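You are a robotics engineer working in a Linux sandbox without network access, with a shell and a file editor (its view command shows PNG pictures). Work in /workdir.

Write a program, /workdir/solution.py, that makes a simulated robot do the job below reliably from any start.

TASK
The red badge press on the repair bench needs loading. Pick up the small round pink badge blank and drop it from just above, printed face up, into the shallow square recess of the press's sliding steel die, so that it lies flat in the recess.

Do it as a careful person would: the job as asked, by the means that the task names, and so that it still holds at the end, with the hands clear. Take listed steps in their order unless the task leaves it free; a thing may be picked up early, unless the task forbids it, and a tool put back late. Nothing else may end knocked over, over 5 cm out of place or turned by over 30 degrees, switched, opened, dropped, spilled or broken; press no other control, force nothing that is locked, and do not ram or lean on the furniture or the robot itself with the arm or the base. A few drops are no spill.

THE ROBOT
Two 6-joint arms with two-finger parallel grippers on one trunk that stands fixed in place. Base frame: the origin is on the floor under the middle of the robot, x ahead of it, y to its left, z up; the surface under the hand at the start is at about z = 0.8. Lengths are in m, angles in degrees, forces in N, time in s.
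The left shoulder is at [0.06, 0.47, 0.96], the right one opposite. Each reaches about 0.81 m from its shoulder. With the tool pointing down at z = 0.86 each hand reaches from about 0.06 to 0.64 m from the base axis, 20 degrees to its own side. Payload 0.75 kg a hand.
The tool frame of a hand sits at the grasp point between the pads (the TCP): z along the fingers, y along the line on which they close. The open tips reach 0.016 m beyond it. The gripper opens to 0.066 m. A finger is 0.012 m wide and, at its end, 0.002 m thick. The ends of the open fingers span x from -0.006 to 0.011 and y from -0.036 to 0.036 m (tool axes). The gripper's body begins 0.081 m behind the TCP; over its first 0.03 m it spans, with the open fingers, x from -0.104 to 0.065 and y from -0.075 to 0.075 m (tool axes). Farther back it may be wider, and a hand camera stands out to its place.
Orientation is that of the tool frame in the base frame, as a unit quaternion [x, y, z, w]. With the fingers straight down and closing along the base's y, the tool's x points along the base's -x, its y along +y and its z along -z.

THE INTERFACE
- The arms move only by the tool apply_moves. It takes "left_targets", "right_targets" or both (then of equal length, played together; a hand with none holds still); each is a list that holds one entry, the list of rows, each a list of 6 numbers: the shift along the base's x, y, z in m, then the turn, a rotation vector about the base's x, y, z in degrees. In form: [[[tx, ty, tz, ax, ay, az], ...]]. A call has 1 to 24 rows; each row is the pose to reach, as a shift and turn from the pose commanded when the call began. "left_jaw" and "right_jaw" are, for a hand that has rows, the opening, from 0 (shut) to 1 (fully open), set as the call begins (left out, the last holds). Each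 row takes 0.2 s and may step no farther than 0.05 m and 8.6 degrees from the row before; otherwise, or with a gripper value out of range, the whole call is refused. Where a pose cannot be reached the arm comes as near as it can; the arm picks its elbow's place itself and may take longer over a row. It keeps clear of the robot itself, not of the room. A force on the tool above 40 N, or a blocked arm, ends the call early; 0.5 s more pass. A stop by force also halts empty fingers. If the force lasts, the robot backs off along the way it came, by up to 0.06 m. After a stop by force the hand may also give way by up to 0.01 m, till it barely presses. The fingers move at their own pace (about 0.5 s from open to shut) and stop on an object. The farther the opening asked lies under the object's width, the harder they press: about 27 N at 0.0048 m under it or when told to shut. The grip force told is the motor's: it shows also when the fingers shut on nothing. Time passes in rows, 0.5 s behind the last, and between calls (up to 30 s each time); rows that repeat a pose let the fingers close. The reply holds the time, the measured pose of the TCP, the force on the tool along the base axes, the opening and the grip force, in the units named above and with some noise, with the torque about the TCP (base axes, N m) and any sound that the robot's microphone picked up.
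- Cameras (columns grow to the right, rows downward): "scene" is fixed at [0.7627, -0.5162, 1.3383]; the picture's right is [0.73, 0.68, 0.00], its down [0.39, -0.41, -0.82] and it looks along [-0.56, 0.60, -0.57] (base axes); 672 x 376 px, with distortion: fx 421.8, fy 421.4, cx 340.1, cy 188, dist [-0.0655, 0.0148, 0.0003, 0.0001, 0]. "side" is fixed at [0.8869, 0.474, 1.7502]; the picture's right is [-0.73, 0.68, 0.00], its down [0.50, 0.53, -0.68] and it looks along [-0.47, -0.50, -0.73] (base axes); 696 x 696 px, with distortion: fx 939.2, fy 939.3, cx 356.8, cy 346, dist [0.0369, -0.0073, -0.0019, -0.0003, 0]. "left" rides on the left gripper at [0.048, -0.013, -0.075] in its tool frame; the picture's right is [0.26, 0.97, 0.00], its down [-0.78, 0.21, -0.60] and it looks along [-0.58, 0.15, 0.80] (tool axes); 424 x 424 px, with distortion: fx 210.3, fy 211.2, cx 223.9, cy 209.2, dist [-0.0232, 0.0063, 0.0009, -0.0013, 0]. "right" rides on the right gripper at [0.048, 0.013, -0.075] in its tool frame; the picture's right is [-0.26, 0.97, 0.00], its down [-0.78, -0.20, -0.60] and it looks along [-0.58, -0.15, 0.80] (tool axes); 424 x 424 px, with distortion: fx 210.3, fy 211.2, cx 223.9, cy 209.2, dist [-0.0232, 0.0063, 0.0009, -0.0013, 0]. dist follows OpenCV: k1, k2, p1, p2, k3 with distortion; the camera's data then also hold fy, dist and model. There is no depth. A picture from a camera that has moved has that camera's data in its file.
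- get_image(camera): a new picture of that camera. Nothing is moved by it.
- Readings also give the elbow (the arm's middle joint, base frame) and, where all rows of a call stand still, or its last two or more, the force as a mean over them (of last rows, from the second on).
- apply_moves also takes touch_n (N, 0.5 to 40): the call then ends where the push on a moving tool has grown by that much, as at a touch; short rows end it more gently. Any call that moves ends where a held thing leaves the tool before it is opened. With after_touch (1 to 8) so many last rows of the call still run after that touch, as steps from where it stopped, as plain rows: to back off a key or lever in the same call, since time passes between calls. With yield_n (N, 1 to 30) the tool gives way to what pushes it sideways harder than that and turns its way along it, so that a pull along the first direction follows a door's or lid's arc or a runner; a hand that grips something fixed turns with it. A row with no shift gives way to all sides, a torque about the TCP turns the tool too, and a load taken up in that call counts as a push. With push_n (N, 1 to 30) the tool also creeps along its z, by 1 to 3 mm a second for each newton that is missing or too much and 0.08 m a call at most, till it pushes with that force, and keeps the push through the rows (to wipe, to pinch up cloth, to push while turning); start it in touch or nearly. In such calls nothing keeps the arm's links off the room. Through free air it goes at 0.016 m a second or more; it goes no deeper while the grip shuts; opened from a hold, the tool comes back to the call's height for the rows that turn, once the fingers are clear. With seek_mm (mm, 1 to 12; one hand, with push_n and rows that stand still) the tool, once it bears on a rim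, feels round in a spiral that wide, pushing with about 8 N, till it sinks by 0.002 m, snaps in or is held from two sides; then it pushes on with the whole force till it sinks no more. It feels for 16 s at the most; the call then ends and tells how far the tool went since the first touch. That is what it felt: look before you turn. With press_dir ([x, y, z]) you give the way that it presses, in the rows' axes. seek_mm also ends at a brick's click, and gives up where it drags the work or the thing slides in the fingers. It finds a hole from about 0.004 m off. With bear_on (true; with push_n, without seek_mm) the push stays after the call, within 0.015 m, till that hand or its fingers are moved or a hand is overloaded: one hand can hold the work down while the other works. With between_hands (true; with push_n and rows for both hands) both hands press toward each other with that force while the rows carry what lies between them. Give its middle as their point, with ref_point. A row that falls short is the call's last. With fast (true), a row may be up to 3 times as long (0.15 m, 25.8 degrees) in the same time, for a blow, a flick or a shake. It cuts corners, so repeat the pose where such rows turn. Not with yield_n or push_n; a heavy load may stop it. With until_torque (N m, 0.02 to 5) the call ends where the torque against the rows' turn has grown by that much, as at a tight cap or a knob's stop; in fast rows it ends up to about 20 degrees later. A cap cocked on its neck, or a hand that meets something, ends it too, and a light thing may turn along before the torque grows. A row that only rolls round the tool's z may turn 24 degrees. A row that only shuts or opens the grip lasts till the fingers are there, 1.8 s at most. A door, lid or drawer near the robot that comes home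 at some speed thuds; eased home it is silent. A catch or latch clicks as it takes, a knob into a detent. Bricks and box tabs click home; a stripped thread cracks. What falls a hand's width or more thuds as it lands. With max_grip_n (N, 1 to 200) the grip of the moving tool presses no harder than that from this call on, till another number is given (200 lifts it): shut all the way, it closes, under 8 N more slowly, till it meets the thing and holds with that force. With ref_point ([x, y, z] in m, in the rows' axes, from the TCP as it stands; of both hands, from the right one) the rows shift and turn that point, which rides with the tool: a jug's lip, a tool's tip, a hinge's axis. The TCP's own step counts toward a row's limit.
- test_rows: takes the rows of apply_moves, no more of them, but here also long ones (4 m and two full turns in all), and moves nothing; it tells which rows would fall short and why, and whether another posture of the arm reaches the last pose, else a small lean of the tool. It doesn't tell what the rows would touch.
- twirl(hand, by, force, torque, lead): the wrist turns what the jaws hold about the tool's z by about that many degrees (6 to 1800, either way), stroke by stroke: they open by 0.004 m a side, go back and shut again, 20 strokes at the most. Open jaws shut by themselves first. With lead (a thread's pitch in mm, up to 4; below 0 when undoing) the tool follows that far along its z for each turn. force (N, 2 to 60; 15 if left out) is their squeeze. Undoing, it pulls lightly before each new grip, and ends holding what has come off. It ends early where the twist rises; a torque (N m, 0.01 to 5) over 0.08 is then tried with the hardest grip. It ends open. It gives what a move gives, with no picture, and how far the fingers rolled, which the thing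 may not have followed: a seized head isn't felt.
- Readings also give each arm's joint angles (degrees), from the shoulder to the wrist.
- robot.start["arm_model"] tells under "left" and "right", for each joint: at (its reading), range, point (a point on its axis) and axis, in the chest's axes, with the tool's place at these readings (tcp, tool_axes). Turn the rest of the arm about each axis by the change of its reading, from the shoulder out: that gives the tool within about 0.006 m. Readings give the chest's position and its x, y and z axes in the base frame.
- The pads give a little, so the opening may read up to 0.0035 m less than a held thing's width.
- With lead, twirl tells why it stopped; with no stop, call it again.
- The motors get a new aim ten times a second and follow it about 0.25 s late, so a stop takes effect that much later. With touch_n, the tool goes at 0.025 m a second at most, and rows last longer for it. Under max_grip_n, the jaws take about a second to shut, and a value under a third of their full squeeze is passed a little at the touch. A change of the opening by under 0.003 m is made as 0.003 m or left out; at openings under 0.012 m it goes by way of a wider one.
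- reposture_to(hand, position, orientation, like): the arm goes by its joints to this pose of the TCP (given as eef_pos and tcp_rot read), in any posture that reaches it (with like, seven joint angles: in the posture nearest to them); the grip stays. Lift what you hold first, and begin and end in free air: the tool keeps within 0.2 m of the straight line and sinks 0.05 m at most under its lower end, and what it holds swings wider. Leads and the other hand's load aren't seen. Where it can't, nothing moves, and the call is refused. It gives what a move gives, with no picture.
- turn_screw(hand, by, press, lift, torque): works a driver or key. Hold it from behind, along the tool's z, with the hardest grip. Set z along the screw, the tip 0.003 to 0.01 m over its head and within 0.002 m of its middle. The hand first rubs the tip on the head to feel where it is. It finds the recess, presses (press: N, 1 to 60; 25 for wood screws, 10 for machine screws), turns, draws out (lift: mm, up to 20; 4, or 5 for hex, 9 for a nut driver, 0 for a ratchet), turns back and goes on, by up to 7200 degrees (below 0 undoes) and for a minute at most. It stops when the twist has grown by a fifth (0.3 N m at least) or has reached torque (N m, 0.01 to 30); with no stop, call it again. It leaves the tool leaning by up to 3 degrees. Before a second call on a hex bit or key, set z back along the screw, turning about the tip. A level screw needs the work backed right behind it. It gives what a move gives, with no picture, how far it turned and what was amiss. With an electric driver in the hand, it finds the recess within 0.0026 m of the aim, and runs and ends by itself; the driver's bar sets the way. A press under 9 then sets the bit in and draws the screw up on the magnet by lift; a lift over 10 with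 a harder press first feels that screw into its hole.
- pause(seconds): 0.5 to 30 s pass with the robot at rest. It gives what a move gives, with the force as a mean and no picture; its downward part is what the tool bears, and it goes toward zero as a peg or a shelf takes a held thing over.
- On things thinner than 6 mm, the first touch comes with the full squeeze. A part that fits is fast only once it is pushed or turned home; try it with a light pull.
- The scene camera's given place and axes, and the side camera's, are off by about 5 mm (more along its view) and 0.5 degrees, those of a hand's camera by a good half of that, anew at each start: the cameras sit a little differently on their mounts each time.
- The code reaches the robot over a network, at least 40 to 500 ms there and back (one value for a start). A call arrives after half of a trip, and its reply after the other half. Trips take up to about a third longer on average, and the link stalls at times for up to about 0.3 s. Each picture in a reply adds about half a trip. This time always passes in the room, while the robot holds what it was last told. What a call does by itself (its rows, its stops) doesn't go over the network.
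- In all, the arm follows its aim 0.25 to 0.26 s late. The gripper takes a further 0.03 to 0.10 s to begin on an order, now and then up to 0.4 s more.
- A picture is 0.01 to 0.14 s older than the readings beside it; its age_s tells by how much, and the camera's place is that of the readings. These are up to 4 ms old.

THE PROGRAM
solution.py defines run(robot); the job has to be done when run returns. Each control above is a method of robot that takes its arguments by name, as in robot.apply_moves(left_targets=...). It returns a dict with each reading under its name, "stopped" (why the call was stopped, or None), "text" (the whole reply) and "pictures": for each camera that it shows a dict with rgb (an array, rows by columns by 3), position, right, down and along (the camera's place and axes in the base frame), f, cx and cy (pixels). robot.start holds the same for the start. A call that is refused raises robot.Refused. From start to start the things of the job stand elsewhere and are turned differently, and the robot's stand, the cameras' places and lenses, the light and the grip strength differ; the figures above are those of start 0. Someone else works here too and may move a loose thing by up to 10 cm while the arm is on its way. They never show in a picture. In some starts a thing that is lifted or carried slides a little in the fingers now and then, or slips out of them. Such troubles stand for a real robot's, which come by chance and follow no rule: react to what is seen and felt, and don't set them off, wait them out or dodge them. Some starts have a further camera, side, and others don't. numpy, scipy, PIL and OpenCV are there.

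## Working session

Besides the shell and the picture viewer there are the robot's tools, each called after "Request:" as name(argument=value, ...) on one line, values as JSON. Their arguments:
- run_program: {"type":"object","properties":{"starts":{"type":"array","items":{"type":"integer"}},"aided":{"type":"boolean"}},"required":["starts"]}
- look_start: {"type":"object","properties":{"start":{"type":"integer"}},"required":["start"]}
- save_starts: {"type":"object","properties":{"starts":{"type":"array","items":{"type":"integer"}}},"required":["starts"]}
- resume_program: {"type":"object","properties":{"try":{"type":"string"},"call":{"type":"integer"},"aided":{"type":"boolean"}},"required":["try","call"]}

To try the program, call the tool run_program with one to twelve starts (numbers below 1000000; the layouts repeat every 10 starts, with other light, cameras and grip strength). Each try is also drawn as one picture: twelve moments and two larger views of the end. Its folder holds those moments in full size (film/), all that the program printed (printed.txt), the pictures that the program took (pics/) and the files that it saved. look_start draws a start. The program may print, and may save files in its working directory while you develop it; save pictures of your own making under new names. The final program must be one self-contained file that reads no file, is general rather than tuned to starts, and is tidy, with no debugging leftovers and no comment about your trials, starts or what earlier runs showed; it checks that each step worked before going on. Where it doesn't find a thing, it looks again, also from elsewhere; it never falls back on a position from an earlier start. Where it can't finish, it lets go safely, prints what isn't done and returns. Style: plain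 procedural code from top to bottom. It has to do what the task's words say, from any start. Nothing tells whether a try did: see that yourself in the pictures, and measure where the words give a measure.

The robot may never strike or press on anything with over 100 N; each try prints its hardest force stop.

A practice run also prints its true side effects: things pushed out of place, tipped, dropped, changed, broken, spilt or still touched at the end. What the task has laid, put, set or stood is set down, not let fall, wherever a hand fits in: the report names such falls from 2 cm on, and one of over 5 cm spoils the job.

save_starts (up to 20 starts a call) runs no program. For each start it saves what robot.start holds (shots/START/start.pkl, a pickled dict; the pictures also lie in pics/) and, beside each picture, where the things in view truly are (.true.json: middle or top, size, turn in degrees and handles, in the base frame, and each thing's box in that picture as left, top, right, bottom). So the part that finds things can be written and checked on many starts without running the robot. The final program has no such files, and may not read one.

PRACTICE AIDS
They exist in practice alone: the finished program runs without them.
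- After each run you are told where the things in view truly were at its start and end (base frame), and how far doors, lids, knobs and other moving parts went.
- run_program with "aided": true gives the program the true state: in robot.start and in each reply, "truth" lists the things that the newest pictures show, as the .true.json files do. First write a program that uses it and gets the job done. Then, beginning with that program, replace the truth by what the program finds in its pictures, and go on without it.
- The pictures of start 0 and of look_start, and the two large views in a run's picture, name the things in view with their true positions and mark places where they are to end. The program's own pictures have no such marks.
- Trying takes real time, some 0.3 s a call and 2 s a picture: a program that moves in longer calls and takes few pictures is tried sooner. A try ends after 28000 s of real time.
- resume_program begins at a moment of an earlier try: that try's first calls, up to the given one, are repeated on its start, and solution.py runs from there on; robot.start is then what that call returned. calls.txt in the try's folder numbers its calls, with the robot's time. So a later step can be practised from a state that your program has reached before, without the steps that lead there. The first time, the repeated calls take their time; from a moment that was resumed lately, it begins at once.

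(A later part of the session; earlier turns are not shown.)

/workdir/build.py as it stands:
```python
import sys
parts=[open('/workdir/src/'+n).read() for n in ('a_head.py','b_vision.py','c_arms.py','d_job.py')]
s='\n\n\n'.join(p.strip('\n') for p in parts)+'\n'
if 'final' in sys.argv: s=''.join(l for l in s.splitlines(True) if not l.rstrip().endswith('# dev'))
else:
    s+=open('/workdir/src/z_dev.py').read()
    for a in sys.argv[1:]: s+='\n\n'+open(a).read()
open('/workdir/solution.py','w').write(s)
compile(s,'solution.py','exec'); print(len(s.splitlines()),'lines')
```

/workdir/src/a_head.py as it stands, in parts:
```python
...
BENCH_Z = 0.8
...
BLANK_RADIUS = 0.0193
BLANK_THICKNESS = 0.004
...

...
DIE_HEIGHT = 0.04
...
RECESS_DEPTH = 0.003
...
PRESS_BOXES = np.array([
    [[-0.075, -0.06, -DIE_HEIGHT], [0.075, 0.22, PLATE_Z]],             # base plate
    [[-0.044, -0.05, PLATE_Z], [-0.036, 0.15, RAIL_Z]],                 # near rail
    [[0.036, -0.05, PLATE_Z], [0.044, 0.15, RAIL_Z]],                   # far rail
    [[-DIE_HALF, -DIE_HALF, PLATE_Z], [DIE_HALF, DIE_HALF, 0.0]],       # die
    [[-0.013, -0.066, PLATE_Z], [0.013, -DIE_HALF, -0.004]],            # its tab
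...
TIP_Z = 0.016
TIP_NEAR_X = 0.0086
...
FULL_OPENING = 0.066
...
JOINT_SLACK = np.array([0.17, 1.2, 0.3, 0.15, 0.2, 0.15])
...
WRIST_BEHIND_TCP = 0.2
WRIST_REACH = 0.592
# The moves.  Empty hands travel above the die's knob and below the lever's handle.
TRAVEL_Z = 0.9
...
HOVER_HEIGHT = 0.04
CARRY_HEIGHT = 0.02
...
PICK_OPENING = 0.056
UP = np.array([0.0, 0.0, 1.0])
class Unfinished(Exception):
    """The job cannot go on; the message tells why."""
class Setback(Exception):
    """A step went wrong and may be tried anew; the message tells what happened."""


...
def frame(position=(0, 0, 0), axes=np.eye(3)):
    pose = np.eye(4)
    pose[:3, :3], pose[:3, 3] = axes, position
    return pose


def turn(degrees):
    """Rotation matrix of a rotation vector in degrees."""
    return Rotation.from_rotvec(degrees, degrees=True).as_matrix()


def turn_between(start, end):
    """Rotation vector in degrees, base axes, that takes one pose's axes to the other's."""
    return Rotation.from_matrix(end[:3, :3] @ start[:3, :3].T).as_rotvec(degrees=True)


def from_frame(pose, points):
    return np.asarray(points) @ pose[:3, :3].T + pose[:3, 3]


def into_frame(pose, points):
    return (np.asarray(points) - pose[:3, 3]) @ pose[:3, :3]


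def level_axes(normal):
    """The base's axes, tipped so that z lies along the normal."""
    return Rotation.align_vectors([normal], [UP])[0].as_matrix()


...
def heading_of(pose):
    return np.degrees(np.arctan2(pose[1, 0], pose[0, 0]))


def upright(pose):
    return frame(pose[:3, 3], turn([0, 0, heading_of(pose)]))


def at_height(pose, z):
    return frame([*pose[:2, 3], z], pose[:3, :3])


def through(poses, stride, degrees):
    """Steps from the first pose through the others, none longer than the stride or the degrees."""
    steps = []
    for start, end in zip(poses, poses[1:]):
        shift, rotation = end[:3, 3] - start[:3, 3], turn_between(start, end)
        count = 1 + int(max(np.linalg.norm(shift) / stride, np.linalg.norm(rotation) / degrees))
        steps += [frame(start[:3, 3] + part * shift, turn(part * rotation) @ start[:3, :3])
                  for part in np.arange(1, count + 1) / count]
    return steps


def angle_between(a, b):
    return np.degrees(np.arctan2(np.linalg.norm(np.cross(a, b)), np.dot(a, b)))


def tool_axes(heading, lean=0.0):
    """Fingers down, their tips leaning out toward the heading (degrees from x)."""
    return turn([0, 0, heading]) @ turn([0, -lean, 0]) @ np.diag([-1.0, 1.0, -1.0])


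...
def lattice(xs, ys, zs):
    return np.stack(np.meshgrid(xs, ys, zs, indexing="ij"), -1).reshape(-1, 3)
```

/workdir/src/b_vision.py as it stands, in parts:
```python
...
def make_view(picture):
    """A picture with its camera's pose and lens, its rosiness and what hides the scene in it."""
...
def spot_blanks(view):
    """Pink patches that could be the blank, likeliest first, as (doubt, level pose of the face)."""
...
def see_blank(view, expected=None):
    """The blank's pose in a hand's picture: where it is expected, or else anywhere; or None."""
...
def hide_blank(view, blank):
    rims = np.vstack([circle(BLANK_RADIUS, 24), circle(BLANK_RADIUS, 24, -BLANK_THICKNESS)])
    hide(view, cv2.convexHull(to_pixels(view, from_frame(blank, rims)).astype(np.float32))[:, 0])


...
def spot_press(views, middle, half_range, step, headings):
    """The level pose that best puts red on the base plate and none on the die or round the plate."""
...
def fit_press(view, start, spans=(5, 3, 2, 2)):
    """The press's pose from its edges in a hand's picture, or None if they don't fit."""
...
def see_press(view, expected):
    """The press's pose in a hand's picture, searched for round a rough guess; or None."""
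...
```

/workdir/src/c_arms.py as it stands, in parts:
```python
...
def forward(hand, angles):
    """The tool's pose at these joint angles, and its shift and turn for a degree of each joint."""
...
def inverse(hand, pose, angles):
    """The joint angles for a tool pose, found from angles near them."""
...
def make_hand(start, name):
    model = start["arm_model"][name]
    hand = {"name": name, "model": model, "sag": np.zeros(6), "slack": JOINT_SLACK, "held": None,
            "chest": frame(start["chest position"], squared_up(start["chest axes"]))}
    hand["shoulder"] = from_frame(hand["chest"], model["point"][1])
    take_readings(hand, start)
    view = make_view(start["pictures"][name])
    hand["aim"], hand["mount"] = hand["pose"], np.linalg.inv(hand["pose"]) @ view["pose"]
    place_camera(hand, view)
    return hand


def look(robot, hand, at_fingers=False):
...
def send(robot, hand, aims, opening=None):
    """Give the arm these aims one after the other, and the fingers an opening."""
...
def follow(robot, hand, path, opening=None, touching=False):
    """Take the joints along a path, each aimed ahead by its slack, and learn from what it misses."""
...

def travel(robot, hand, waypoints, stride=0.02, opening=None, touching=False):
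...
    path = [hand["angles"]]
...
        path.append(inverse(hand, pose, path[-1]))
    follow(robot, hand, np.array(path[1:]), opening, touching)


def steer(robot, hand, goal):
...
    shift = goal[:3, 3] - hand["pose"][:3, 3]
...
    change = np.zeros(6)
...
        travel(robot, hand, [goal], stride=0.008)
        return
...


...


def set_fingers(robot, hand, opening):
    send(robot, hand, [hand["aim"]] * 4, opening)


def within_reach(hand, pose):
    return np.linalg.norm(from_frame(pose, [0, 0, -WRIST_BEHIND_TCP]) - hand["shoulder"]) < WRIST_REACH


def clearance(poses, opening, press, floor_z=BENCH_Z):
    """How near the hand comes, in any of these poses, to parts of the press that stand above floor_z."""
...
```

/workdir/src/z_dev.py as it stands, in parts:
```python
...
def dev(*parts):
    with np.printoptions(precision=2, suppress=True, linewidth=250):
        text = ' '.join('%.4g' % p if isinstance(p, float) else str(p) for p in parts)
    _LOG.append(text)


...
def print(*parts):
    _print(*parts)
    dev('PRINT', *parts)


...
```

```bash
cd /workdir && for d in $(ls -d runs/012_*); do echo $d; grep RES $d/dev.txt | sort -s -k2,2 | cut -c5-200; done
```

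```text
runs/012_start14
E 4 drift [ 0.08 -0.16  0.41]  0.0/ 1.8/-1.1 -0.7/ 0.5/-1.1  0.9/-1.0/ 1.4 -0.3/ 0.2/-2.6 -0.0/-0.0/-0.0
E 2 drift [ 0.09 -0.05  0.15]  0.9/ 0.5/-1.3  0.6/ 0.5/-1.4 -0.2/-0.1/-0.9
E 4 drift [ 0.02 -0.08  0.14]  2.9/ 1.1/-2.4  0.4/ 1.2/-1.7 -0.5/ 1.0/-1.4 -0.1/-0.4/ 0.9 -0.1/-0.3/ 0.6
E 5 drift [ 0.25 -0.18  0.32] -3.0/-0.2/-1.0 -0.7/ 0.0/ 0.7  0.3/ 0.4/ 1.1  0.7/-0.1/ 1.0  0.8/-0.4/ 0.7 -0.1/ 0.2/-0.6
E 3 drift [-0.19  0.06 -0.2 ] -1.5/ 1.2/ 0.2 -1.2/ 1.0/ 0.5  1.1/-0.8/ 0.7 -0.0/ 0.3/ 0.9
F 4 drift [-0.06 -0.03  0.06]  1.7/-2.4/ 0.4  0.5/-0.5/ 1.3 -0.5/ 0.3/-0.8  0.4/-0.4/-0.6 -0.3/ 0.2/-0.6
F 1 drift [ 0.25 -0.05  0.35]  0.2/-2.7/-0.8 -0.2/-0.1/-1.0
F 2 drift [ 0.11 -0.05  0.05] -2.9/-2.5/ 1.8 -0.4/-1.4/ 1.4 -0.3/-0.0/-0.2
F 1 drift [ 0.22 -0.15  0.3 ] -0.3/ 0.9/ 0.3 -0.2/ 0.1/ 0.1
F 4 drift [ 0.23 -0.2   0.43]  2.7/-2.3/ 1.4  1.3/-1.1/ 2.2  1.2/-1.1/ 1.9 -1.6/ 1.4/-3.4 -0.1/-0.1/-0.5
G 2 drift [-0.01  0.06 -0.03] -0.8/ 0.6/-0.2  0.4/-0.3/-0.9 -0.2/ 0.1/-0.6
G 9 drift [-0.15  0.06 -0.12] -1.5/ 0.5/-0.3 -1.5/ 0.4/-0.2  0.2/-1.0/-0.1  0.8/-0.2/-0.1  0.7/ 0.7/ 0.4  0.3/-0.5/ 0.3 -0.5/ 0.1/ 0.8  0.3/-0.6/ 0.8 -0.9/ 0.5/ 0.9  0.6/-0.7/ 0.5
G 2 drift [-0.08  0.1  -0.16]  0.6/-0.2/-1.3 -0.2/ 0.4/-1.2  0.3/ 0.0/ 0.5
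G 1 drift [ 0.26 -0.16  0.3 ]  1.7/-1.2/-0.3  0.3/-0.2/-1.1
G 9 drift [ 0.01  0.16 -0.07] -2.7/-0.3/-0.7 -1.5/-0.3/-1.1 -0.9/-0.1/ 0.0  0.9/-0.5/-0.5  1.0/-0.4/-0.0  0.9/-0.3/ 1.3  0.1/ 0.5/ 0.6 -0.1/ 0.6/-1.1 -0.8/ 1.0/-1.1  0.1/ 0.0/ 1.3
H 5 drift [ 0.01 -0.07  0.16] -3.4/ 1.5/-0.6 -0.7/ 0.6/-0.2  0.8/-0.7/-0.4 -0.7/ 0.6/-0.1  0.4/-0.4/-0.3 -0.3/ 0.2/-0.5
H 6 drift [-0.22  0.12  0.35]  0.5/ 0.6/ 2.8  0.5/ 0.5/ 1.3  1.0/-0.0/-0.4 -0.8/-0.2/-0.6  1.0/ 0.2/-0.7 -1.4/-0.3/-2.5  0.0/ 0.3/-0.8
H 1 drift [-0.18  0.1  -0.26]  1.4/ 1.9/ 1.6 -0.2/ 0.2/ 0.1
H 1 drift [ 0.1  -0.18  0.31] -0.2/ 1.0/-1.7  0.1/-0.2/ 0.7
H 6 drift [-0.04 -0.03 -0.02]  2.7/ 3.1/ 0.2  0.6/ 0.1/-0.2  0.0/ 0.6/-0.7  0.7/-0.2/ 1.4 -0.8/-0.4/-1.3  0.2/ 0.5/-0.2  0.1/-0.0/-0.9
runs/012_start3
E 9 drift [-0.    0.13  0.01]  0.0/ 1.8/-1.1  0.2/ 1.2/-0.2 -0.8/ 0.1/-0.2 -0.7/ 0.0/-0.2  2.0/-1.0/-0.6 -1.6/ 0.3/-1.0 -0.1/-0.8/-1.3 -0.2/ 1.0/-1.2 -0.2/ 0.8/-0.4 -0.2/ 0.5/-0.3
E 1 drift [ 0.25 -0.06  0.25]  0.4/ 0.1/-0.5 -0.1/-0.1/-0.6
E 6 drift [-0.06  0.04 -0.06]  2.9/ 0.8/-1.2  0.5/ 0.4/-0.5  0.3/ 0.5/-0.7 -0.4/ 0.0/-0.9 -0.4/ 0.1/-1.0 -0.4/ 0.1/-1.0 -0.3/ 0.1/-1.0
E 8 drift [ 0.04  0.11 -0.07] -2.6/-0.5/-1.7 -1.5/-0.4/-1.4 -0.3/-0.6/ 1.2  0.9/-0.3/ 1.1  1.4/-0.8/ 0.6 -0.2/ 0.7/-1.8 -0.5/ 0.9/-1.8 -0.7/ 0.9/-1.0 -0.3/-0.3/ 0.3
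E 1 drift [ 0.03  0.1  -0.06] -0.1/ 1.4/ 0.1 -0.3/ 0.2/ 0.7
F 4 drift [ 0.18 -0.04  0.07]  2.0/-3.5/ 0.6  1.1/-0.6/ 0.7 -0.6/ 0.3/ 0.6  0.3/-0.5/ 0.6 -0.0/-0.3/ 0.5
F 2 drift [ 0.19 -0.11  0.16]  0.2/-2.7/-0.6  0.4/-0.3/-0.7  0.3/ 0.1/-0.9
F 4 drift [ 0.23 -0.1   0.11] -3.0/-2.2/ 0.4 -0.0/-0.9/ 0.5  0.1/-0.5/ 0.3 -0.3/ 0.5/ 0.2  0.2/-0.2/-0.3
F 3 drift [ 0.17 -0.08  0.16] -0.2/ 0.1/ 1.5  0.4/-0.5/ 1.7  0.8/-0.9/ 1.0 -0.0/-0.0/ 0.3
F 5 drift [-0.16  0.18 -0.2 ]  2.2/-2.4/ 1.1  0.9/-0.4/-0.6 -0.0/-0.5/-0.5 -0.1/ 1.0/-0.4 -0.2/-0.5/-0.3 -0.2/-0.3/-0.4
G 2 drift [ 0.05 -0.12  0.1 ] -0.7/ 0.1/ 0.8 -0.7/ 0.1/ 1.0 -0.2/-0.3/ 1.1
G 6 drift [ 0.28 -0.28  0.34] -0.9/ 0.8/ 0.0 -0.5/ 0.2/ 0.1  0.1/-0.4/ 0.7 -0.4/ 0.0/ 0.8 -0.0/-0.3/ 1.4  0.9/-1.0/ 0.4  0.2/ 0.2/-1.1
G 9 drift [ 0.15 -0.28  0.37]  1.0/-0.3/-1.5  0.0/ 1.1/-0.6  0.8/ 0.1/-0.2 -0.5/-0.6/-0.2  0.0/-1.2/ 1.4 -0.6/-0.5/-0.6 -0.4/-0.0/-0.8 -0.5/ 0.3/-0.6  0.7/-0.3/-0.8  0.0/ 0.3/-1.1
G 2 drift [-0.2   0.18 -0.28]  1.9/-1.5/ 0.1 -0.4/ 0.3/ 0.1 -0.1/ 0.1/ 0.1
G 3 drift [ 0.08 -0.19  0.19] -2.4/-0.9/-0.0 -0.2/-0.5/-0.1 -0.2/-0.5/-0.2 -0.2/-0.0/-0.6
H 9 drift [0.07 0.1  0.  ] -3.5/ 1.2/ 0.9  0.2/ 0.5/ 0.8 -0.6/-0.1/ 1.2  0.2/-0.4/-0.1 -0.7/ 1.2/-0.3  0.6/-0.8/-0.3 -0.4/ 0.8/ 0.5  0.8/-1.2/ 0.4  0.2/ 0.7/ 0.5  0.3/-0.6/ 0.3
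H 5 drift [ 0.06 -0.14  0.26]  0.2/ 1.4/-0.8 -1.0/ 1.1/-0.6  0.2/-0.5/-0.5 -0.1/ 1.1/-0.1  1.6/-1.4/ 1.1  0.2/-0.3/ 0.4
H 8 drift [-0.14  0.26 -0.27]  0.9/ 2.6/-0.6  0.2/ 0.7/-0.3 -0.8/ 0.0/-0.3  1.4/ 0.8/-0.2 -1.5/ 0.4/-0.2  0.9/ 0.2/-0.0 -0.7/-0.5/ 0.1  0.4/-0.1/ 1.0  0.2/ 0.1/-0.6
H 9 drift [ 0.05 -0.    0.05] -0.2/ 0.9/ 0.1  0.7/-0.0/ 0.1 -0.6/-0.5/-0.2  0.4/ 1.2/-0.9  0.5/ 0.3/-1.0 -0.9/-0.5/ 0.2  0.1/ 0.4/ 0.1 -0.7/-0.2/ 0.1  0.6/-0.3/-0.3 -1.5/ 0.9/-0.2
H 9 drift [-0.09  0.14 -0.1 ]  2.4/ 3.3/-2.0  0.5/ 0.8/-0.2 -0.7/ 0.7/-0.2  0.7/-0.4/-0.1 -0.9/ 0.4/-0.2  2.2/ 0.1/ 0.3 -1.0/ 0.6/ 0.3  1.1/-0.1/ 0.4 -1.2/-0.5/-0.2  1.1/ 0.5/ 0.0
```

```bash
cd /workdir
python - <<'EOF'
s=open('/workdir/src/a_head.py').read()
s=s.replace("RING_RADIUS = 0.0158","RING_RADIUS = 0.01574")
s=s.replace("""FINE_JOINTS = [0, 2, 4]     # of these: waist, elbow and wrist pitch
""","")
s=s.replace("""WRIST_BEHIND_TCP""","""FINE_SLACK = np.array([0.1, 0, 0.17, 0, 0.11, 0])
SHOULDER_SWAY = np.array([0, 0.3, 0, 0, 0, 0])
WRIST_BEHIND_TCP""")
s=s.replace("DROP_GAP = 0.0025","ENTRY_GAP = 0.011\nDROP_GAP = 0.003")
s=s.replace("may be tried anew; holds the reason and, if it was seen, the blank's pose.","may be tried anew; the message tells what happened.")
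s=s.replace("""        count = 1 + int(max(np.linalg.norm(shift) / stride, np.linalg.norm(rotation) / degrees))
        steps += [frame(start[:3, 3] + part * shift, turn(part * rotation) @ start[:3, :3])
                  for part in np.arange(1, count + 1) / count]
""","""        count = 1 + int(max(np.linalg.norm(shift) / stride, np.linalg.norm(rotation) / degrees))
        steps += [frame(start[:3, 3] + part * shift, turn(part * rotation) @ start[:3, :3])
                  for part in np.arange(1, count + 1) / count]
""")
open('/workdir/src/a_head.py','w').write(s)

s=open('/workdir/src/c_arms.py').read()
a=s.index('def travel'); b=s.index('def set_fingers')
s=s[:a]+'''def travel(robot, hand, waypoints, stride=0.02, opening=None, touching=False):
    corners = [hand["pose"]]
    for pose in waypoints:
        if not np.allclose(pose, corners[-1], atol=1e-6) or len(waypoints) == 1:
            corners.append(pose)
    path = [hand["angles"]]
    for pose in through(corners, stride, 4.0):
        path.append(inverse(hand, pose, path[-1]))
    follow(robot, hand, np.array(path[1:]), opening, touching)


def steer(robot, hand, goal):
    """Move toward a goal near by; where that will do, without the shoulder, which sticks the most."""
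    shift = goal[:3, 3] - hand["pose"][:3, 3]
    levers = forward(hand, hand["angles"])[1][:3]
    joints = [0, 2, 4] if abs(shift[2]) > 0.001 else [0, 4]     # waist, elbow and wrist pitch
    change = np.zeros(6)
    change[joints] = np.linalg.solve(levers[:len(joints), joints], shift[:len(joints)])
    askew = turn_between(forward(hand, hand["angles"] + change)[0], goal)
    if np.linalg.norm(shift) > 0.015 or np.linalg.norm(askew[:2]) > 2.5:
        travel(robot, hand, [goal], stride=0.008)
        return
    change *= abs(change) * np.linalg.norm(levers, axis=0) > 0.0002
    middle = hand["angles"] + hand["sag"] + 0.7 * change
    ahead = middle + FINE_SLACK * np.sign(change)
    # The shoulder's aim sways within its slack, so that the robot takes each aim as a new one.
    aims = [ahead + SHOULDER_SWAY, ahead - SHOULDER_SWAY, ahead + SHOULDER_SWAY, middle, middle]
    send(robot, hand, [forward(hand, aim)[0] for aim in aims])
    hand["sag"] = middle - hand["angles"]


def rise(robot, hand, z):
    if hand["pose"][2, 3] < z - 0.005:
        travel(robot, hand, [at_height(hand["pose"], z)], stride=0.006)


'''+s[b:]
s=s.replace('''"slack": JOINT_SLACK,
''','''"slack": JOINT_SLACK, "held": None,
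''')
open('/workdir/src/c_arms.py','w').write(s)
EOF
cat > src/d_job.py <<'EOF'
# ---------------------------------------------------------------- getting about

def beside_press(press, x, y, z):
    """The tool pointing down at a place given from the die, at height z."""
    return at_height(press @ frame([x, y, 0], tool_axes(0)), z)


def rest_pose(hand, press):
    if hand["name"] == "left":
        return beside_press(press, -0.2, 0.12, TRAVEL_Z + 0.02)
    return frame(hand["shoulder"] + [0.2, 0.15, 0], tool_axes(20))


def go_to(robot, hand, press, goal, opening=None):
    """Take an empty hand up, across and down to a pose; round the press's front if it is in the way."""
    here = hand["pose"]
    up, over = (at_height(pose, max(pose[2, 3], TRAVEL_Z)) for pose in (here, goal))
    gate = beside_press(press, -0.2, -0.04, TRAVEL_Z)
    backed = frame([gate[0, 3], *up[1:3, 3]], up[:3, :3])
    routes = [[up, over], [up, gate, over], [up, backed, gate, over]]
    rooms = [clearance(through(route, 0.02, 8.0), FULL_OPENING, press) for route in routes]
    dev('go_to rooms', np.array(rooms) * 1e3)  # dev
    travel(robot, hand, [*routes[np.argmax(np.minimum(rooms, 0.012))], goal], opening=opening)


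def rest(robot, hand, press):
    if np.linalg.norm((rest_pose(hand, press) - hand["pose"])[:3, 3]) > 0.03:
        go_to(robot, hand, press, rest_pose(hand, press))


# ---------------------------------------------------------------- finding things

def fixed_view(robot, camera):
    return make_view(robot.get_image(camera=camera)["pictures"][camera])


def find_press(robot, left, right):
    """The press's upright pose: roughly from a fixed camera, then from close by."""
    here = left["pose"]
    travel(robot, right, [rest_pose(right, None)])
    travel(robot, left, [frame([0.2, here[1, 3], here[2, 3]], tool_axes(0)),
                         frame([0.2, here[1, 3], TRAVEL_Z + 0.02], tool_axes(0))])
    for x, y in ((-0.03, -0.03), (-0.06, -0.01), (-0.04, -0.06)):
        views = [fixed_view(robot, "scene")]
        rough, _ = spot_press(views, (0.45, 0.1), 0.3, 0.015, np.arange(-30, 31, 15))
        rough, score = spot_press(views, rough[:3, 3], 0.024, 0.004, heading_of(rough) + np.arange(-12, 13, 4))
        dev('rough press', rough[:3, 3] * 1e3, heading_of(rough), score)  # dev
        if score < 0.45:
            continue
        go_to(robot, left, rough, beside_press(rough, x, y, TRAVEL_Z), FULL_OPENING)
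        press = see_press(look(robot, left), rough)
        if press is not None:
            dev('press', press[:3, 3] * 1e3, turn_between(np.eye(4), press))  # dev
            return upright(press)
    raise Unfinished("the press's die was not found")


def find_blank(robot, left, right, press, last_hand):
    """The blank's pose: from the hand last used, from the fixed cameras, or from the hands at other places."""
    rise(robot, last_hand, TRAVEL_Z - 0.02)
    if last_hand["opening"] < PICK_OPENING - 0.004:
        set_fingers(robot, last_hand, PICK_OPENING)
    blank = see_blank(look(robot, last_hand))
    if blank is not None:
        return blank

    rest(robot, last_hand, press)
    cameras = [camera for camera in ("scene", "side") if camera in robot.start["pictures"]]
    spots = [spot for camera in cameras for spot in spot_blanks(fixed_view(robot, camera))]
    doubt, blank = min(spots, key=lambda spot: spot[0], default=(np.inf, None))
    dev('spots', [(round(d, 2), (p[:3, 3] * 1e3).round()) for d, p in spots[:3]])  # dev
    if doubt < 0.45:
        return blank

    for hand, x, y, z in ((right, -0.12, -0.3, 0.98), (right, -0.02, -0.28, 0.95), (right, -0.14, -0.2, 0.95),
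                          (left, -0.12, -0.04, 0.92), (left, -0.03, -0.03, 0.9), (left, -0.2, 0.1, 0.95)):
        rest(robot, right if hand is left else left, press)
        go_to(robot, hand, press, beside_press(press, x, y, z), FULL_OPENING)
        blank = see_blank(look(robot, hand))
        if blank is not None:
            return blank
    raise Unfinished("no blank was found with its printed face up")


def see_die(view, press, blank):
    hide_blank(view, blank)
    die = fit_press(view, press, (8, 5, 3, 2, 2))
    if die is None:
        die = see_press(view, press)
    if die is None:
        raise Setback("the die was lost from sight")
    return die


# ---------------------------------------------------------------- picking up

def bearing(hand, place):
    outward = place - hand["shoulder"]
    return np.degrees(np.arctan2(outward[1], outward[0]))


def grip_pose(blank, heading, lean, height):
    """The tool astride the blank, with the fingertips so high above the blank's underside."""
    axes = tool_axes(heading, lean)
    behind = turn([0, 0, heading]) @ [0.0047 * np.exp(-lean / 20), 0, 0]
    corner = UP * (height - BLANK_THICKNESS) - behind
    return blank @ frame(corner - axes @ [TIP_NEAR_X, 0, TIP_Z], axes)


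def choose_grip(left, right, press, blank):
    """The hand, heading and lean that reach the blank and keep clear of the press; the left if it can."""
    options = []
    for hand, most_lean, cost in ((left, 15, 0), (right, 45, 30)):
        outward = bearing(hand, blank[:3, 3])
        for heading in outward + np.arange(-90, 91, 10):
            for lean in range(0, most_lean + 1, 3):
                low = grip_pose(blank, heading, lean, 0)
                high = at_height(low, max(TRAVEL_Z, low[2, 3] + HOVER_HEIGHT))
                if within_reach(hand, high):
                    room = clearance([low, high], PICK_OPENING, press, blank[2, 3] + 0.003)
                    options.append((cost + lean + 0.05 * abs(heading - outward / 2) + 6000 * max(0, 0.015 - room),
                                    room, hand, heading, lean))
                    break
    options = [option for option in options if option[1] > 0.002]
    if not options:
        raise Unfinished("no hand can get at the blank")
    dev('grip', *[o['name'] if isinstance(o, dict) else o for o in min(options, key=lambda option: option[0])])  # dev
    return min(options, key=lambda option: option[0])[2:]


def pick_up(robot, hand, press, blank, heading, lean):
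    """Come down astride the blank, guided by the hand's camera, take it by its rim and lift it."""
    go_to(robot, hand, press, grip_pose(blank, heading, lean, HOVER_HEIGHT), PICK_OPENING)
    planned = blank
    for height, across, upright_miss in ((HOVER_HEIGHT, 0.004, 0.015), (0.009, 0.0015, 0.004)):
        for trial in range(10):
            if trial or height < HOVER_HEIGHT:
                steer(robot, hand, grip_pose(blank, heading, lean, height))
            before, blank = blank, see_blank(look(robot, hand, at_fingers=trial == 0), blank)
            if blank is None or np.linalg.norm((blank - planned)[:2, 3]) > 0.03:
                raise Setback("the blank is not where it was seen")
            miss = (grip_pose(blank, heading, lean, height) - hand["pose"])[:3, 3]
            dev('  blank', blank[:3, 3] * 1e3, np.degrees(blank[:2, 2]), 'miss', miss * 1e3, turn_between(hand['pose'], grip_pose(blank, heading, lean, height)))  # dev
            still = np.linalg.norm((blank - before)[:3, 3]) < 0.003
            if still and np.linalg.norm(miss[:2]) < across and abs(miss[2]) < upright_miss:
                break
        else:
            raise Setback("the fingers did not come into line with the blank")

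    for depth in (0.002, 0.004, 0.007):
        travel(robot, hand, [grip_pose(blank, heading, lean, -depth)], stride=0.004, touching=True)
        blank = see_blank(look(robot, hand), blank)
        if blank is None:
            raise Setback("the blank is not between the fingers")
        miss = (grip_pose(blank, heading, lean, 0) - hand["pose"])[:3, 3]
        dev('  down', miss * 1e3, turn_between(hand['pose'], grip_pose(blank, heading, lean, 0)))  # dev
        if np.linalg.norm(miss[:2]) > 0.004:
            raise Setback("the fingers came down askew")
        if miss[2] > -0.0008:
            break

    set_fingers(robot, hand, 0.0)
    if abs(hand["opening"] - 2 * BLANK_RADIUS) > 0.005:
        raise Setback("the fingers missed the blank")
    hand["held"] = np.linalg.inv(hand["pose"]) @ blank
    rise(robot, hand, hand["pose"][2, 3] + CARRY_HEIGHT)


def check_held(hand, view):
    """The pose of the blank in the hand, measured anew, as it may slide in the fingers or slip out."""
    blank = see_blank(view, hand["pose"] @ hand["held"]) if hand["opening"] > 0.03 else None
    if blank is None:
        hand["held"] = None
        raise Setback("the blank is no longer in the hand")
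    hand["held"] = np.linalg.inv(hand["pose"]) @ blank
    dev('  held', hand['held'][:3, 3] * 1e3, np.degrees(hand['held'][:2, 2]), 'w', hand['opening'])  # dev
    return blank


# ---------------------------------------------------------------- carrying

def holding_at(hand, place, heading):
    """The tool pose, at this heading, that puts the held blank's underside flat on a place."""
    axes = tool_axes(heading)
    axes = level_axes(axes @ hand["held"][:3, 2]).T @ axes
    return place @ frame(UP * BLANK_THICKNESS - axes @ hand["held"][:3, 3], axes)


def carry(robot, hand, press, place, heading):
    """Carry the blank low along the press's front, to above a place given from the die."""
    start = into_frame(press, check_held(hand, look(robot, hand))[:3, 3])
    facing = heading_of(np.linalg.inv(press) @ hand["pose"] @ frame(axes=tool_axes(0)))
    corners = [(start[0], start[1], facing), (min(start[0], LANE_X), start[1], facing),
               (min(place[0], LANE_X), place[1], heading), (place[0], place[1], heading)]
    low_boxes = PRESS_BOXES[PRESS_BOXES[:, 1, 2] < 0.03]
    waypoints = []
    for step in through([frame([x, y, 0], turn([0, 0, angle])) for x, y, angle in corners], 0.01, 3.5):
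        x, y = step[:2, 3]
        beneath = (abs(np.clip([x, y], low_boxes[:, 0, :2], low_boxes[:, 1, :2]) - [x, y]) < [0.04, 0.036]).all(1)
        z = np.max(low_boxes[beneath, 1, 2] + ENTRY_GAP, initial=CARRY_HEIGHT - DIE_HEIGHT)
        waypoints.append(holding_at(hand, press @ frame([x, y, z]), heading_of(step)))
    travel(robot, hand, waypoints, stride=0.012)


def set_down(robot, hand, left, right, press):
    """Set the held blank down on the bench before the press, where both hands reach it."""
    places = lattice(np.linspace(-0.11, -0.05, 7), np.linspace(-0.2, -0.11, 10), 0)
    place = min(places, key=lambda p: max(np.linalg.norm(from_frame(press, p) - h["shoulder"]) for h in (left, right)))
    heading = bearing(hand, from_frame(press, place)) - heading_of(press)
    carry(robot, hand, press, place, heading)
    check_held(hand, look(robot, hand))
    for depth in (0.005, 0.01, 0.015):
        goal = holding_at(hand, at_height(press @ frame(place), BENCH_Z - depth), heading)
        travel(robot, hand, [goal], stride=0.004, touching=True)
        if hand["pose"][2, 3] > goal[2, 3] + 0.003:
            break
    set_fingers(robot, hand, PICK_OPENING)
    hand["held"] = None


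# ---------------------------------------------------------------- loading the die

def drop_into_recess(robot, hand, press):
    """Bring the blank in from the press's front, centre it just above the recess and let it go."""
    if np.linalg.norm((hand["pose"] - press)[:2, 3]) > 0.03:
        carry(robot, hand, press, (-0.07, 0), 0)
    die = press
    for trial in range(40):
        view = look(robot, hand)
        blank = check_held(hand, view)
        die = see_die(view, die, blank)
        x, y, gap = into_frame(die, from_frame(blank, -BLANK_THICKNESS * UP)) - AIM_OFFSET  # dev
        tilt, off_centre = angle_between(blank[:3, 2], die[:3, 2]), max(abs(x), abs(y))
        dev('  over die', np.array([x, y, gap]) * 1e3, 'tilt', tilt, 'die', die[:3, 3] * 1e3, turn_between(np.eye(4), die))  # dev
        if off_centre < 0.00035 + 0.00001 * trial and abs(gap - DROP_GAP) < 0.0015 and tilt < 3.5:
            set_fingers(robot, hand, 2 * BLANK_RADIUS + 0.008)
            hand["held"] = None
            rise(robot, hand, hand["pose"][2, 3] + 0.02)
            return
        if off_centre < 0.008:
            place = [0, 0, DROP_GAP]
        elif gap < ENTRY_GAP - 0.005:
            place = [x, y, ENTRY_GAP]
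        else:
            place = [0, 0, ENTRY_GAP]
        place = place + AIM_OFFSET  # dev
        steer(robot, hand, holding_at(hand, die @ frame(place), 0))
    raise Setback("the blank did not come into line with the recess")


def lies_in_recess(robot, hand, press):
    """Look at the die from above: does the blank lie flat on the floor of the recess?"""
    go_to(robot, hand, press, beside_press(press, -0.005, 0, TRAVEL_Z - 0.01), PICK_OPENING)
    view = look(robot, hand)
    blank = see_blank(view, press @ frame([0, 0, BLANK_THICKNESS - RECESS_DEPTH]))
    if blank is None:
        raise Setback("the blank is not on the die")
    die = see_die(view, press, blank)
    x, y, z = into_frame(die, from_frame(blank, -BLANK_THICKNESS * UP))
    tilt = angle_between(blank[:3, 2], die[:3, 2])
    dev('  lies', np.array([x, y, z]) * 1e3, np.degrees(die[:3, :2].T @ blank[:3, 2]))  # dev
    return max(abs(x), abs(y)) < 0.002 and z < 0.001 - RECESS_DEPTH and tilt < 2.2


def load_press(robot, left, right, press):
    """Take whichever step the blank's whereabouts call for, until it lies in the recess."""
    hand = left
    for _ in range(24):
        try:
            if right["held"] is not None:
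                set_down(robot, right, left, right, press)
            elif left["held"] is not None:
                drop_into_recess(robot, left, press)
            else:
                blank = find_blank(robot, left, right, press, hand)
                if np.linalg.norm((blank - press)[:2, 3]) < 0.02:
                    rest(robot, right, press)
                    if lies_in_recess(robot, left, press):
                        return
                hand, heading, lean = choose_grip(left, right, press, blank)
                rest(robot, right if hand is left else left, press)
                pick_up(robot, hand, press, blank, heading, lean)
        except Setback as setback:
            print(f"Trying again: {setback}.")
    raise Unfinished("too many steps went wrong")


def run(robot):
    left, right = make_hand(robot.start, "left"), make_hand(robot.start, "right")
    press = find_press(robot, left, right)
    load_press(robot, left, right, press)
    rest(robot, left, press)
    print("The blank lies flat in the die's recess, printed face up.")
EOF
sed -i 's/^TRAVEL_Z = 0.9$/TRAVEL_Z = 0.9\nLANE_X = -0.105/' src/a_head.py
echo "AIM_OFFSET = np.zeros(3)" >> src/z_dev.py
cat > rep.py <<'EOF'
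import sys,glob,re
# short report of the newest (or given) run
n=sys.argv[1] if len(sys.argv)>1 else sorted(glob.glob('/workdir/runs/*'))[-1].split('/')[-1][:3]
for d in sorted(glob.glob(f'/workdir/runs/{n}_*'),key=lambda d:int(d.split('start')[1])):
    L=open(d+'/dev.txt').read().split('\n')
    g=lambda k:[l.strip() for l in L if l.strip().startswith(k)]
    od=g('over die'); F=[max(abs(float(x)) for x in re.search(r'F \[(.*?)\]',l).group(1).split(',')) for l in g('call')]
    print(d.split('/')[-1],'calls',len(F),'maxF %.0f'%max(F),'die its',len(od),'mingap %.1f'%min([float(re.search(r'\[(.*?)\]',l).group(1).split()[2]) for l in od] or [99]),'|',od[-1][9:].split(' die ')[0] if od else '','|',*g('lies'))
    print('    ',' ; '.join(' '.join(l.split()[2:]) for l in g('grip')),'|',' '.join(l.split('] [')[0]+']' for l in g('down')))
    for l in g('PRINT')+g('Traceback')+[l for l in g('call') if not re.search(r'w [\d.e-]+ [\d.e-]+$',l)]:
        if 'lies flat' not in l: print('    !',l[:220])
EOF
python build.py
```

```text
937 lines
```

Request:
run_program(starts=[1,2,4,5,7], aided=true)

```text
start 1: the program ran to its end; ended at 97 s after 57 calls; force stops 0; side effects: none; picture: runs/013_start1/film.png
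truly, at the start (base frame, m): badge blank middle [0.352, -0.094, 0.802], turned -146.0 degrees; badge press die cup top [0.41, 0.11, 0.837], turned 0.0 degrees; badge press lever middle [0.41, 0.189, 1.139], turned to -0.0 degrees (shut 0.0, open 55.0); badge press ram middle [0.41, 0.225, 0.9], slid to 0.0 (shut 0.0, open 0.029); badge press die middle [0.41, 0.105, 0.829], slid to 0.0 (shut 0.0, open 0.115); badge press middle [0.41, 0.19, 0.895], turned 0.0 degrees; battery tester bay spring middle [0.545, -0.046, 0.827], slid to -0.0 (shut 0.0, open 0.003); battery tester test button middle [0.57, -0.084, 0.829], slid to -0.0 (shut 0.0, open 0.002); battery tester middle [0.585, -0.065, 0.816], turned -90.0 degrees; yellow patch cable middle [0.601, -0.26, 0.804]; flat batteries tray middle [0.56, 0.095, 0.808], turned -90.0 degrees; solder reel middle [0.56, 0.23, 0.813], turned -90.0 degrees; battery middle [0.69, -0.001, 0.811], turned -90.0 degrees; felt bench block middle [0.715, -0.055, 0.812], turned -90.0 degrees; battery middle [0.69, 0.033, 0.811], turned -90.0 degrees; battery tray middle [0.69, 0.05, 0.807], turned -90.0 degrees
truly, at the end (base frame, m): badge blank middle [0.41, 0.109, 0.839], turned -70.0 degrees; badge press die cup top [0.41, 0.11, 0.837], turned 0.0 degrees; badge press ram middle [0.41, 0.225, 0.9], slid to 0.0 (shut 0.0, open 0.029); badge press middle [0.41, 0.19, 0.895], turned 0.0 degrees; badge press die middle [0.41, 0.105, 0.829], slid to 0.0 (shut 0.0, open 0.115); badge press lever middle [0.41, 0.189, 1.139], turned to -0.0 degrees (shut 0.0, open 55.0); solder reel middle [0.56, 0.23, 0.813], turned -90.0 degrees; yellow patch cable middle [0.601, -0.26, 0.804]; grey patch cable middle [0.601, -0.41, 0.804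]; flat batteries tray middle [0.56, 0.095, 0.808], turned -90.0 degrees; pedal board middle [0.58, 0.37, 0.81], turned -95.0 degrees; battery tester test button middle [0.57, -0.084, 0.829], slid to -0.0 (shut 0.0, open 0.002); battery tester bay spring middle [0.545, -0.046, 0.827], slid to -0.0 (shut 0.0, open 0.003); battery tester middle [0.585, -0.065, 0.816], turned -90.0 degrees
truly, parts that move: badge press lever turns from 0 (shut) to 55 (open) degrees: -0 at the start, -0 to -0 on the way, -0 at the end; badge press ram slides from 0 (shut) to 29 (open) mm: 0 at the start, 0 to 0 on the way, 0 at the end; badge press die slides from 0 (shut) to 115 (open) mm: 0 at the start, 0 to 0 on the way, 0 at the end; battery tester bay spring slides from 0 (shut) to 3 (open) mm: -0 at the start, -0 to -0 on the way, -0 at the end; battery tester test button slides from 0 (shut) to 2 (open) mm: -0 at the start, -0 to -0 on the way, -0 at the end
The blank lies flat in the die's recess, printed face up.

start 2: the program ran to its end; ended at 135 s after 86 calls; force stops 0; side effects: none; picture: runs/013_start2/film.png
truly, at the start (base frame, m): badge blank middle [0.489, -0.161, 0.802], turned -28.0 degrees; badge press die cup top [0.41, 0.11, 0.837], turned 0.0 degrees; badge press die middle [0.41, 0.105, 0.829], slid to 0.0 (shut 0.0, open 0.115); badge press ram middle [0.41, 0.225, 0.9], slid to 0.0 (shut 0.0, open 0.029); badge press lever middle [0.41, 0.189, 1.139], turned to -0.0 degrees (shut 0.0, open 55.0); badge press middle [0.41, 0.19, 0.895], turned 0.0 degrees; flat batteries tray middle [0.56, 0.095, 0.808], turned -90.0 degrees; battery tester bay spring middle [0.545, -0.046, 0.827], slid to -0.0 (shut 0.0, open 0.003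); solder reel middle [0.56, 0.23, 0.813], turned -90.0 degrees; battery tester test button middle [0.57, -0.084, 0.829], slid to -0.0 (shut 0.0, open 0.002); battery tester middle [0.585, -0.065, 0.816], turned -90.0 degrees; yellow patch cable middle [0.601, -0.26, 0.804]; brass tip cleaner middle [0.67, 0.21, 0.815], turned -90.0 degrees; battery middle [0.69, 0.101, 0.811], turned -90.0 degrees; battery middle [0.69, 0.067, 0.811], turned -90.0 degrees; battery middle [0.69, 0.033, 0.811], turned -90.0 degrees
truly, at the end (base frame, m): badge blank middle [0.41, 0.11, 0.839], turned 41.0 degrees; badge press die cup top [0.41, 0.11, 0.837], turned 0.0 degrees; badge press ram middle [0.41, 0.225, 0.9], slid to 0.0 (shut 0.0, open 0.029); badge press middle [0.41, 0.19, 0.895], turned 0.0 degrees; badge press die middle [0.41, 0.105, 0.829], slid to 0.0 (shut 0.0, open 0.115); badge press lever middle [0.41, 0.189, 1.139], turned to -0.0 degrees (shut 0.0, open 55.0); solder reel middle [0.56, 0.23, 0.813], turned -90.0 degrees; yellow patch cable middle [0.601, -0.26, 0.804]; grey patch cable middle [0.601, -0.41, 0.804]; flat batteries tray middle [0.56, 0.095, 0.808], turned -90.0 degrees; battery tester test button middle [0.57, -0.084, 0.829], slid to -0.0 (shut 0.0, open 0.002); battery tester bay spring middle [0.545, -0.046, 0.827], slid to -0.0 (shut 0.0, open 0.003); pedal board middle [0.58, 0.37, 0.81], turned -95.0 degrees; battery tester middle [0.585, -0.065, 0.816], turned -90.0 degrees
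truly, parts that move: badge press die slides from 0 (shut) to 115 (open) mm: 0 at the start, 0 to 0 on the way, 0 at the end; badge press ram slides from 0 (shut) to 29 (open) mm: 0 at the start, 0 to 0 on the way, 0 at the end; badge press lever turns from 0 (shut) to 55 (open) degrees: -0 at the start, -0 to -0 on the way, -0 at the end; battery tester bay spring slides from 0 (shut) to 3 (open) mm: -0 at the start, -0 to -0 on the way, -0 at the end; battery tester test button slides from 0 (shut) to 2 (open) mm: -0 at the start, -0 to -0 on the way, -0 at the end
The blank lies flat in the die's recess, printed face up.

start 4: the program ran to its end; ended at 100 s after 63 calls; force stops 0; side effects: none; picture: runs/013_start4/film.png
truly, at the start (base frame, m): badge blank middle [0.51, -0.015, 0.802], turned -116.0 degrees; badge press die cup top [0.46, 0.11, 0.837], turned 0.0 degrees; badge press lever middle [0.46, 0.189, 1.139], turned to -0.0 degrees (shut 0.0, open 55.0); badge press ram middle [0.46, 0.225, 0.9], slid to 0.0 (shut 0.0, open 0.029); badge press middle [0.46, 0.19, 0.895], turned 0.0 degrees; badge press die middle [0.46, 0.105, 0.829], slid to 0.0 (shut 0.0, open 0.115); battery tester bay spring middle [0.595, -0.046, 0.827], slid to -0.0 (shut 0.0, open 0.003); battery tester test button middle [0.62, -0.084, 0.829], slid to -0.0 (shut 0.0, open 0.002); solder reel middle [0.61, 0.23, 0.813], turned -90.0 degrees; battery tester middle [0.635, -0.065, 0.816], turned -90.0 degrees; flat batteries tray middle [0.61, 0.095, 0.808], turned -90.0 degrees; yellow patch cable middle [0.651, -0.26, 0.804]; pedal board middle [0.63, 0.37, 0.81], turned -95.0 degrees
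truly, at the end (base frame, m): badge blank middle [0.46, 0.11, 0.839], turned -51.0 degrees; badge press die cup top [0.46, 0.11, 0.837], turned 0.0 degrees; badge press ram middle [0.46, 0.225, 0.9], slid to 0.0 (shut 0.0, open 0.029); badge press middle [0.46, 0.19, 0.895], turned 0.0 degrees; badge press die middle [0.46, 0.105, 0.829], slid to 0.0 (shut 0.0, open 0.115); badge press lever middle [0.46, 0.189, 1.139], turned to -0.0 degrees (shut 0.0, open 55.0); solder reel middle [0.61, 0.23, 0.813], turned -90.0 degrees; flat batteries tray middle [0.61, 0.095, 0.808], turned -90.0 degrees; pedal board middle [0.63, 0.37, 0.81], turned -95.0 degrees; yellow patch cable middle [0.651, -0.26, 0.804]; grey patch cable middle [0.651, -0.41, 0.804]; battery tester bay spring middle [0.595, -0.046, 0.827], slid to -0.0 (shut 0.0, open 0.003); battery tester test button middle [0.62, -0.084, 0.829], slid to -0.0 (shut 0.0, open 0.002)
truly, parts that move: badge press lever turns from 0 (shut) to 55 (open) degrees: -0 at the start, -0 to -0 on the way, -0 at the end; badge press ram slides from 0 (shut) to 29 (open) mm: 0 at the start, 0 to 0 on the way, 0 at the end; badge press die slides from 0 (shut) to 115 (open) mm: 0 at the start, 0 to 0 on the way, 0 at the end; battery tester bay spring slides from 0 (shut) to 3 (open) mm: -0 at the start, -0 to -0 on the way, -0 at the end; battery tester test button slides from 0 (shut) to 2 (open) mm: -0 at the start, -0 to -0 on the way, -0 at the end
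The blank lies flat in the die's recess, printed face up.

start 5: the program ran to its end; ended at 81 s after 46 calls; force stops 0; side effects: none; picture: runs/013_start5/film.png
truly, at the start (base frame, m): badge blank middle [0.307, -0.093, 0.802], turned 93.0 degrees; badge press die cup top [0.41, 0.11, 0.837], turned 0.0 degrees; badge press lever middle [0.41, 0.189, 1.139], turned to -0.0 degrees (shut 0.0, open 55.0); badge press ram middle [0.41, 0.225, 0.9], slid to 0.0 (shut 0.0, open 0.029); badge press middle [0.41, 0.19, 0.895], turned 0.0 degrees; badge press die middle [0.41, 0.106, 0.829], slid to 0.0 (shut 0.0, open 0.115); battery tester bay spring middle [0.545, -0.046, 0.827], slid to -0.0 (shut 0.0, open 0.003); battery tester test button middle [0.57, -0.084, 0.829], slid to -0.0 (shut 0.0, open 0.002); battery tester middle [0.585, -0.065, 0.816], turned -90.0 degrees; yellow patch cable middle [0.601, -0.26, 0.804]; flat batteries tray middle [0.56, 0.095, 0.808], turned -90.0 degrees; solder reel middle [0.56, 0.23, 0.813], turned -90.0 degrees; grey patch cable middle [0.601, -0.41, 0.804]; pedal board middle [0.58, 0.37, 0.81], turned -95.0 degrees; felt bench block middle [0.715, -0.055, 0.812], turned -90.0 degrees; battery middle [0.69, -0.001, 0.811], turned -90.0 degrees
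truly, at the end (base frame, m): badge blank middle [0.41, 0.11, 0.839], turned 141.0 degrees; badge press die cup top [0.41, 0.11, 0.837], turned 0.0 degrees; badge press ram middle [0.41, 0.225, 0.9], slid to 0.0 (shut 0.0, open 0.029); badge press middle [0.41, 0.19, 0.895], turned 0.0 degrees; badge press die middle [0.41, 0.106, 0.829], slid to 0.0 (shut 0.0, open 0.115); badge press lever middle [0.41, 0.189, 1.139], turned to -0.0 degrees (shut 0.0, open 55.0); solder reel middle [0.56, 0.23, 0.813], turned -90.0 degrees; yellow patch cable middle [0.601, -0.26, 0.804]; grey patch cable middle [0.601, -0.41, 0.804]; flat batteries tray middle [0.56, 0.095, 0.808], turned -90.0 degrees; battery tester test button middle [0.57, -0.084, 0.829], slid to -0.0 (shut 0.0, open 0.002); battery tester bay spring middle [0.545, -0.046, 0.827], slid to -0.0 (shut 0.0, open 0.003); pedal board middle [0.58, 0.37, 0.81], turned -95.0 degrees; battery tester middle [0.585, -0.065, 0.816], turned -90.0 degrees
truly, parts that move: badge press lever turns from 0 (shut) to 55 (open) degrees: -0 at the start, -0 to -0 on the way, -0 at the end; badge press ram slides from 0 (shut) to 29 (open) mm: 0 at the start, 0 to 0 on the way, 0 at the end; badge press die slides from 0 (shut) to 115 (open) mm: 0 at the start, 0 to 0 on the way, 0 at the end; battery tester bay spring slides from 0 (shut) to 3 (open) mm: -0 at the start, -0 to -0 on the way, -0 at the end; battery tester test button slides from 0 (shut) to 2 (open) mm: -0 at the start, -0 to -0 on the way, -0 at the end
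The blank lies flat in the die's recess, printed face up.

start 7: the program ran to its end; ended at 9 s after 3 calls; force stops 0; side effects: none; picture: runs/013_start7/film.png
truly, at the start (base frame, m): badge blank middle [0.394, 0.029, 0.802], turned 73.0 degrees; badge press die cup top [0.41, 0.16, 0.837], turned 0.0 degrees; badge press lever middle [0.41, 0.239, 1.139], turned to -0.0 degrees (shut 0.0, open 55.0); badge press ram middle [0.41, 0.275, 0.9], slid to 0.0 (shut 0.0, open 0.029); battery tester bay spring middle [0.545, 0.004, 0.827], slid to -0.0 (shut 0.0, open 0.003); battery tester test button middle [0.57, -0.034, 0.829], slid to -0.0 (shut 0.0, open 0.002); badge press die middle [0.41, 0.155, 0.829], slid to 0.0 (shut 0.0, open 0.115); battery tester middle [0.585, -0.015, 0.816], turned -90.0 degrees; badge press middle [0.41, 0.24, 0.895], turned 0.0 degrees; yellow patch cable middle [0.601, -0.21, 0.804]; flat batteries tray middle [0.56, 0.145, 0.808], turned -90.0 degrees; battery middle [0.69, 0.049, 0.811], turned -90.0 degrees; felt bench block middle [0.715, -0.005, 0.812], turned -90.0 degrees; battery middle [0.69, 0.083, 0.811], turned -90.0 degrees; solder reel middle [0.56, 0.28, 0.813], turned -90.0 degrees; battery tray middle [0.69, 0.1, 0.807], turned -90.0 degrees
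truly, at the end (base frame, m): badge blank middle [0.394, 0.029, 0.802], turned 73.0 degrees; badge press die cup top [0.41, 0.16, 0.837], turned 0.0 degrees; badge press ram middle [0.41, 0.275, 0.9], slid to 0.0 (shut 0.0, open 0.029); badge press middle [0.41, 0.24, 0.895], turned 0.0 degrees; badge press die middle [0.41, 0.155, 0.829], slid to 0.0 (shut 0.0, open 0.115); badge press lever middle [0.41, 0.239, 1.139], turned to -0.0 degrees (shut 0.0, open 55.0); grey patch cable middle [0.601, -0.36, 0.804]; solder reel middle [0.56, 0.28, 0.813], turned -90.0 degrees; flat batteries tray middle [0.56, 0.145, 0.808], turned -90.0 degrees; yellow patch cable middle [0.601, -0.21, 0.804]; battery tester bay spring middle [0.545, 0.004, 0.827], slid to -0.0 (shut 0.0, open 0.003); cassette middle [0.57, -0.56, 0.804], turned -98.0 degrees; battery tester test button middle [0.57, -0.034, 0.829], slid to -0.0 (shut 0.0, open 0.002); pedal board middle [0.58, 0.42, 0.81], turned -95.0 degrees
truly, parts that move: badge press lever turns from 0 (shut) to 55 (open) degrees: -0 at the start, -0 to -0 on the way, -0 at the end; badge press ram slides from 0 (shut) to 29 (open) mm: 0 at the start, 0 to 0 on the way, 0 at the end; battery tester bay spring slides from 0 (shut) to 3 (open) mm: -0 at the start, -0 to -0 on the way, -0 at the end; battery tester test button slides from 0 (shut) to 2 (open) mm: -0 at the start, -0 to -0 on the way, -0 at the end; badge press die slides from 0 (shut) to 115 (open) mm: 0 at the start, 0 to 0 on the way, 0 at the end
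Traceback (most recent call last):
  File "solution.py", line 930, in run
    _run(_Proxy(robot))
    ~~~~^^^^^^^^^^^^^^^
  File "solution.py", line 878, in run
    press = find_press(robot, left, right)
  File "solution.py", line 638, in find_press
    go_to(robot, left, rough, beside_press(rough, x, y, TRAVEL_Z), FULL_OPENING)
    ~~~~~^^^^^^^^^^^^^^^^^^^^^^^^^^^^^^^^^^^^^^^^^^^^^^^^^^^^^^^^^^^^^^^^^^^^^^^
  File "solution.py", line 611, in go_to
    travel(robot, hand, [*routes[np.argmax(np.minimum(rooms, 0.012))], goal], opening=opening)
    ~~~~~~^^^^^^^^^^^^^^^^^^^^^^^^^^^^^^^^^^^^^^^^^^^^^^^^^^^^^^^^^^^^^^^^^^^^^^^^^^^^^^^^^^^^
  File "solution.py", line 537, in travel
    path.append(inverse(hand, pose, path[-1]))
                ~~~~~~~^^^^^^^^^^^^^^^^^^^^^^
  File "solution.py", line 459, in inverse
    raise Setback(f"a pose is beyond the {hand['name']} arm's reach")
<run_path>.Setback: a pose is beyond the left arm's reach
```

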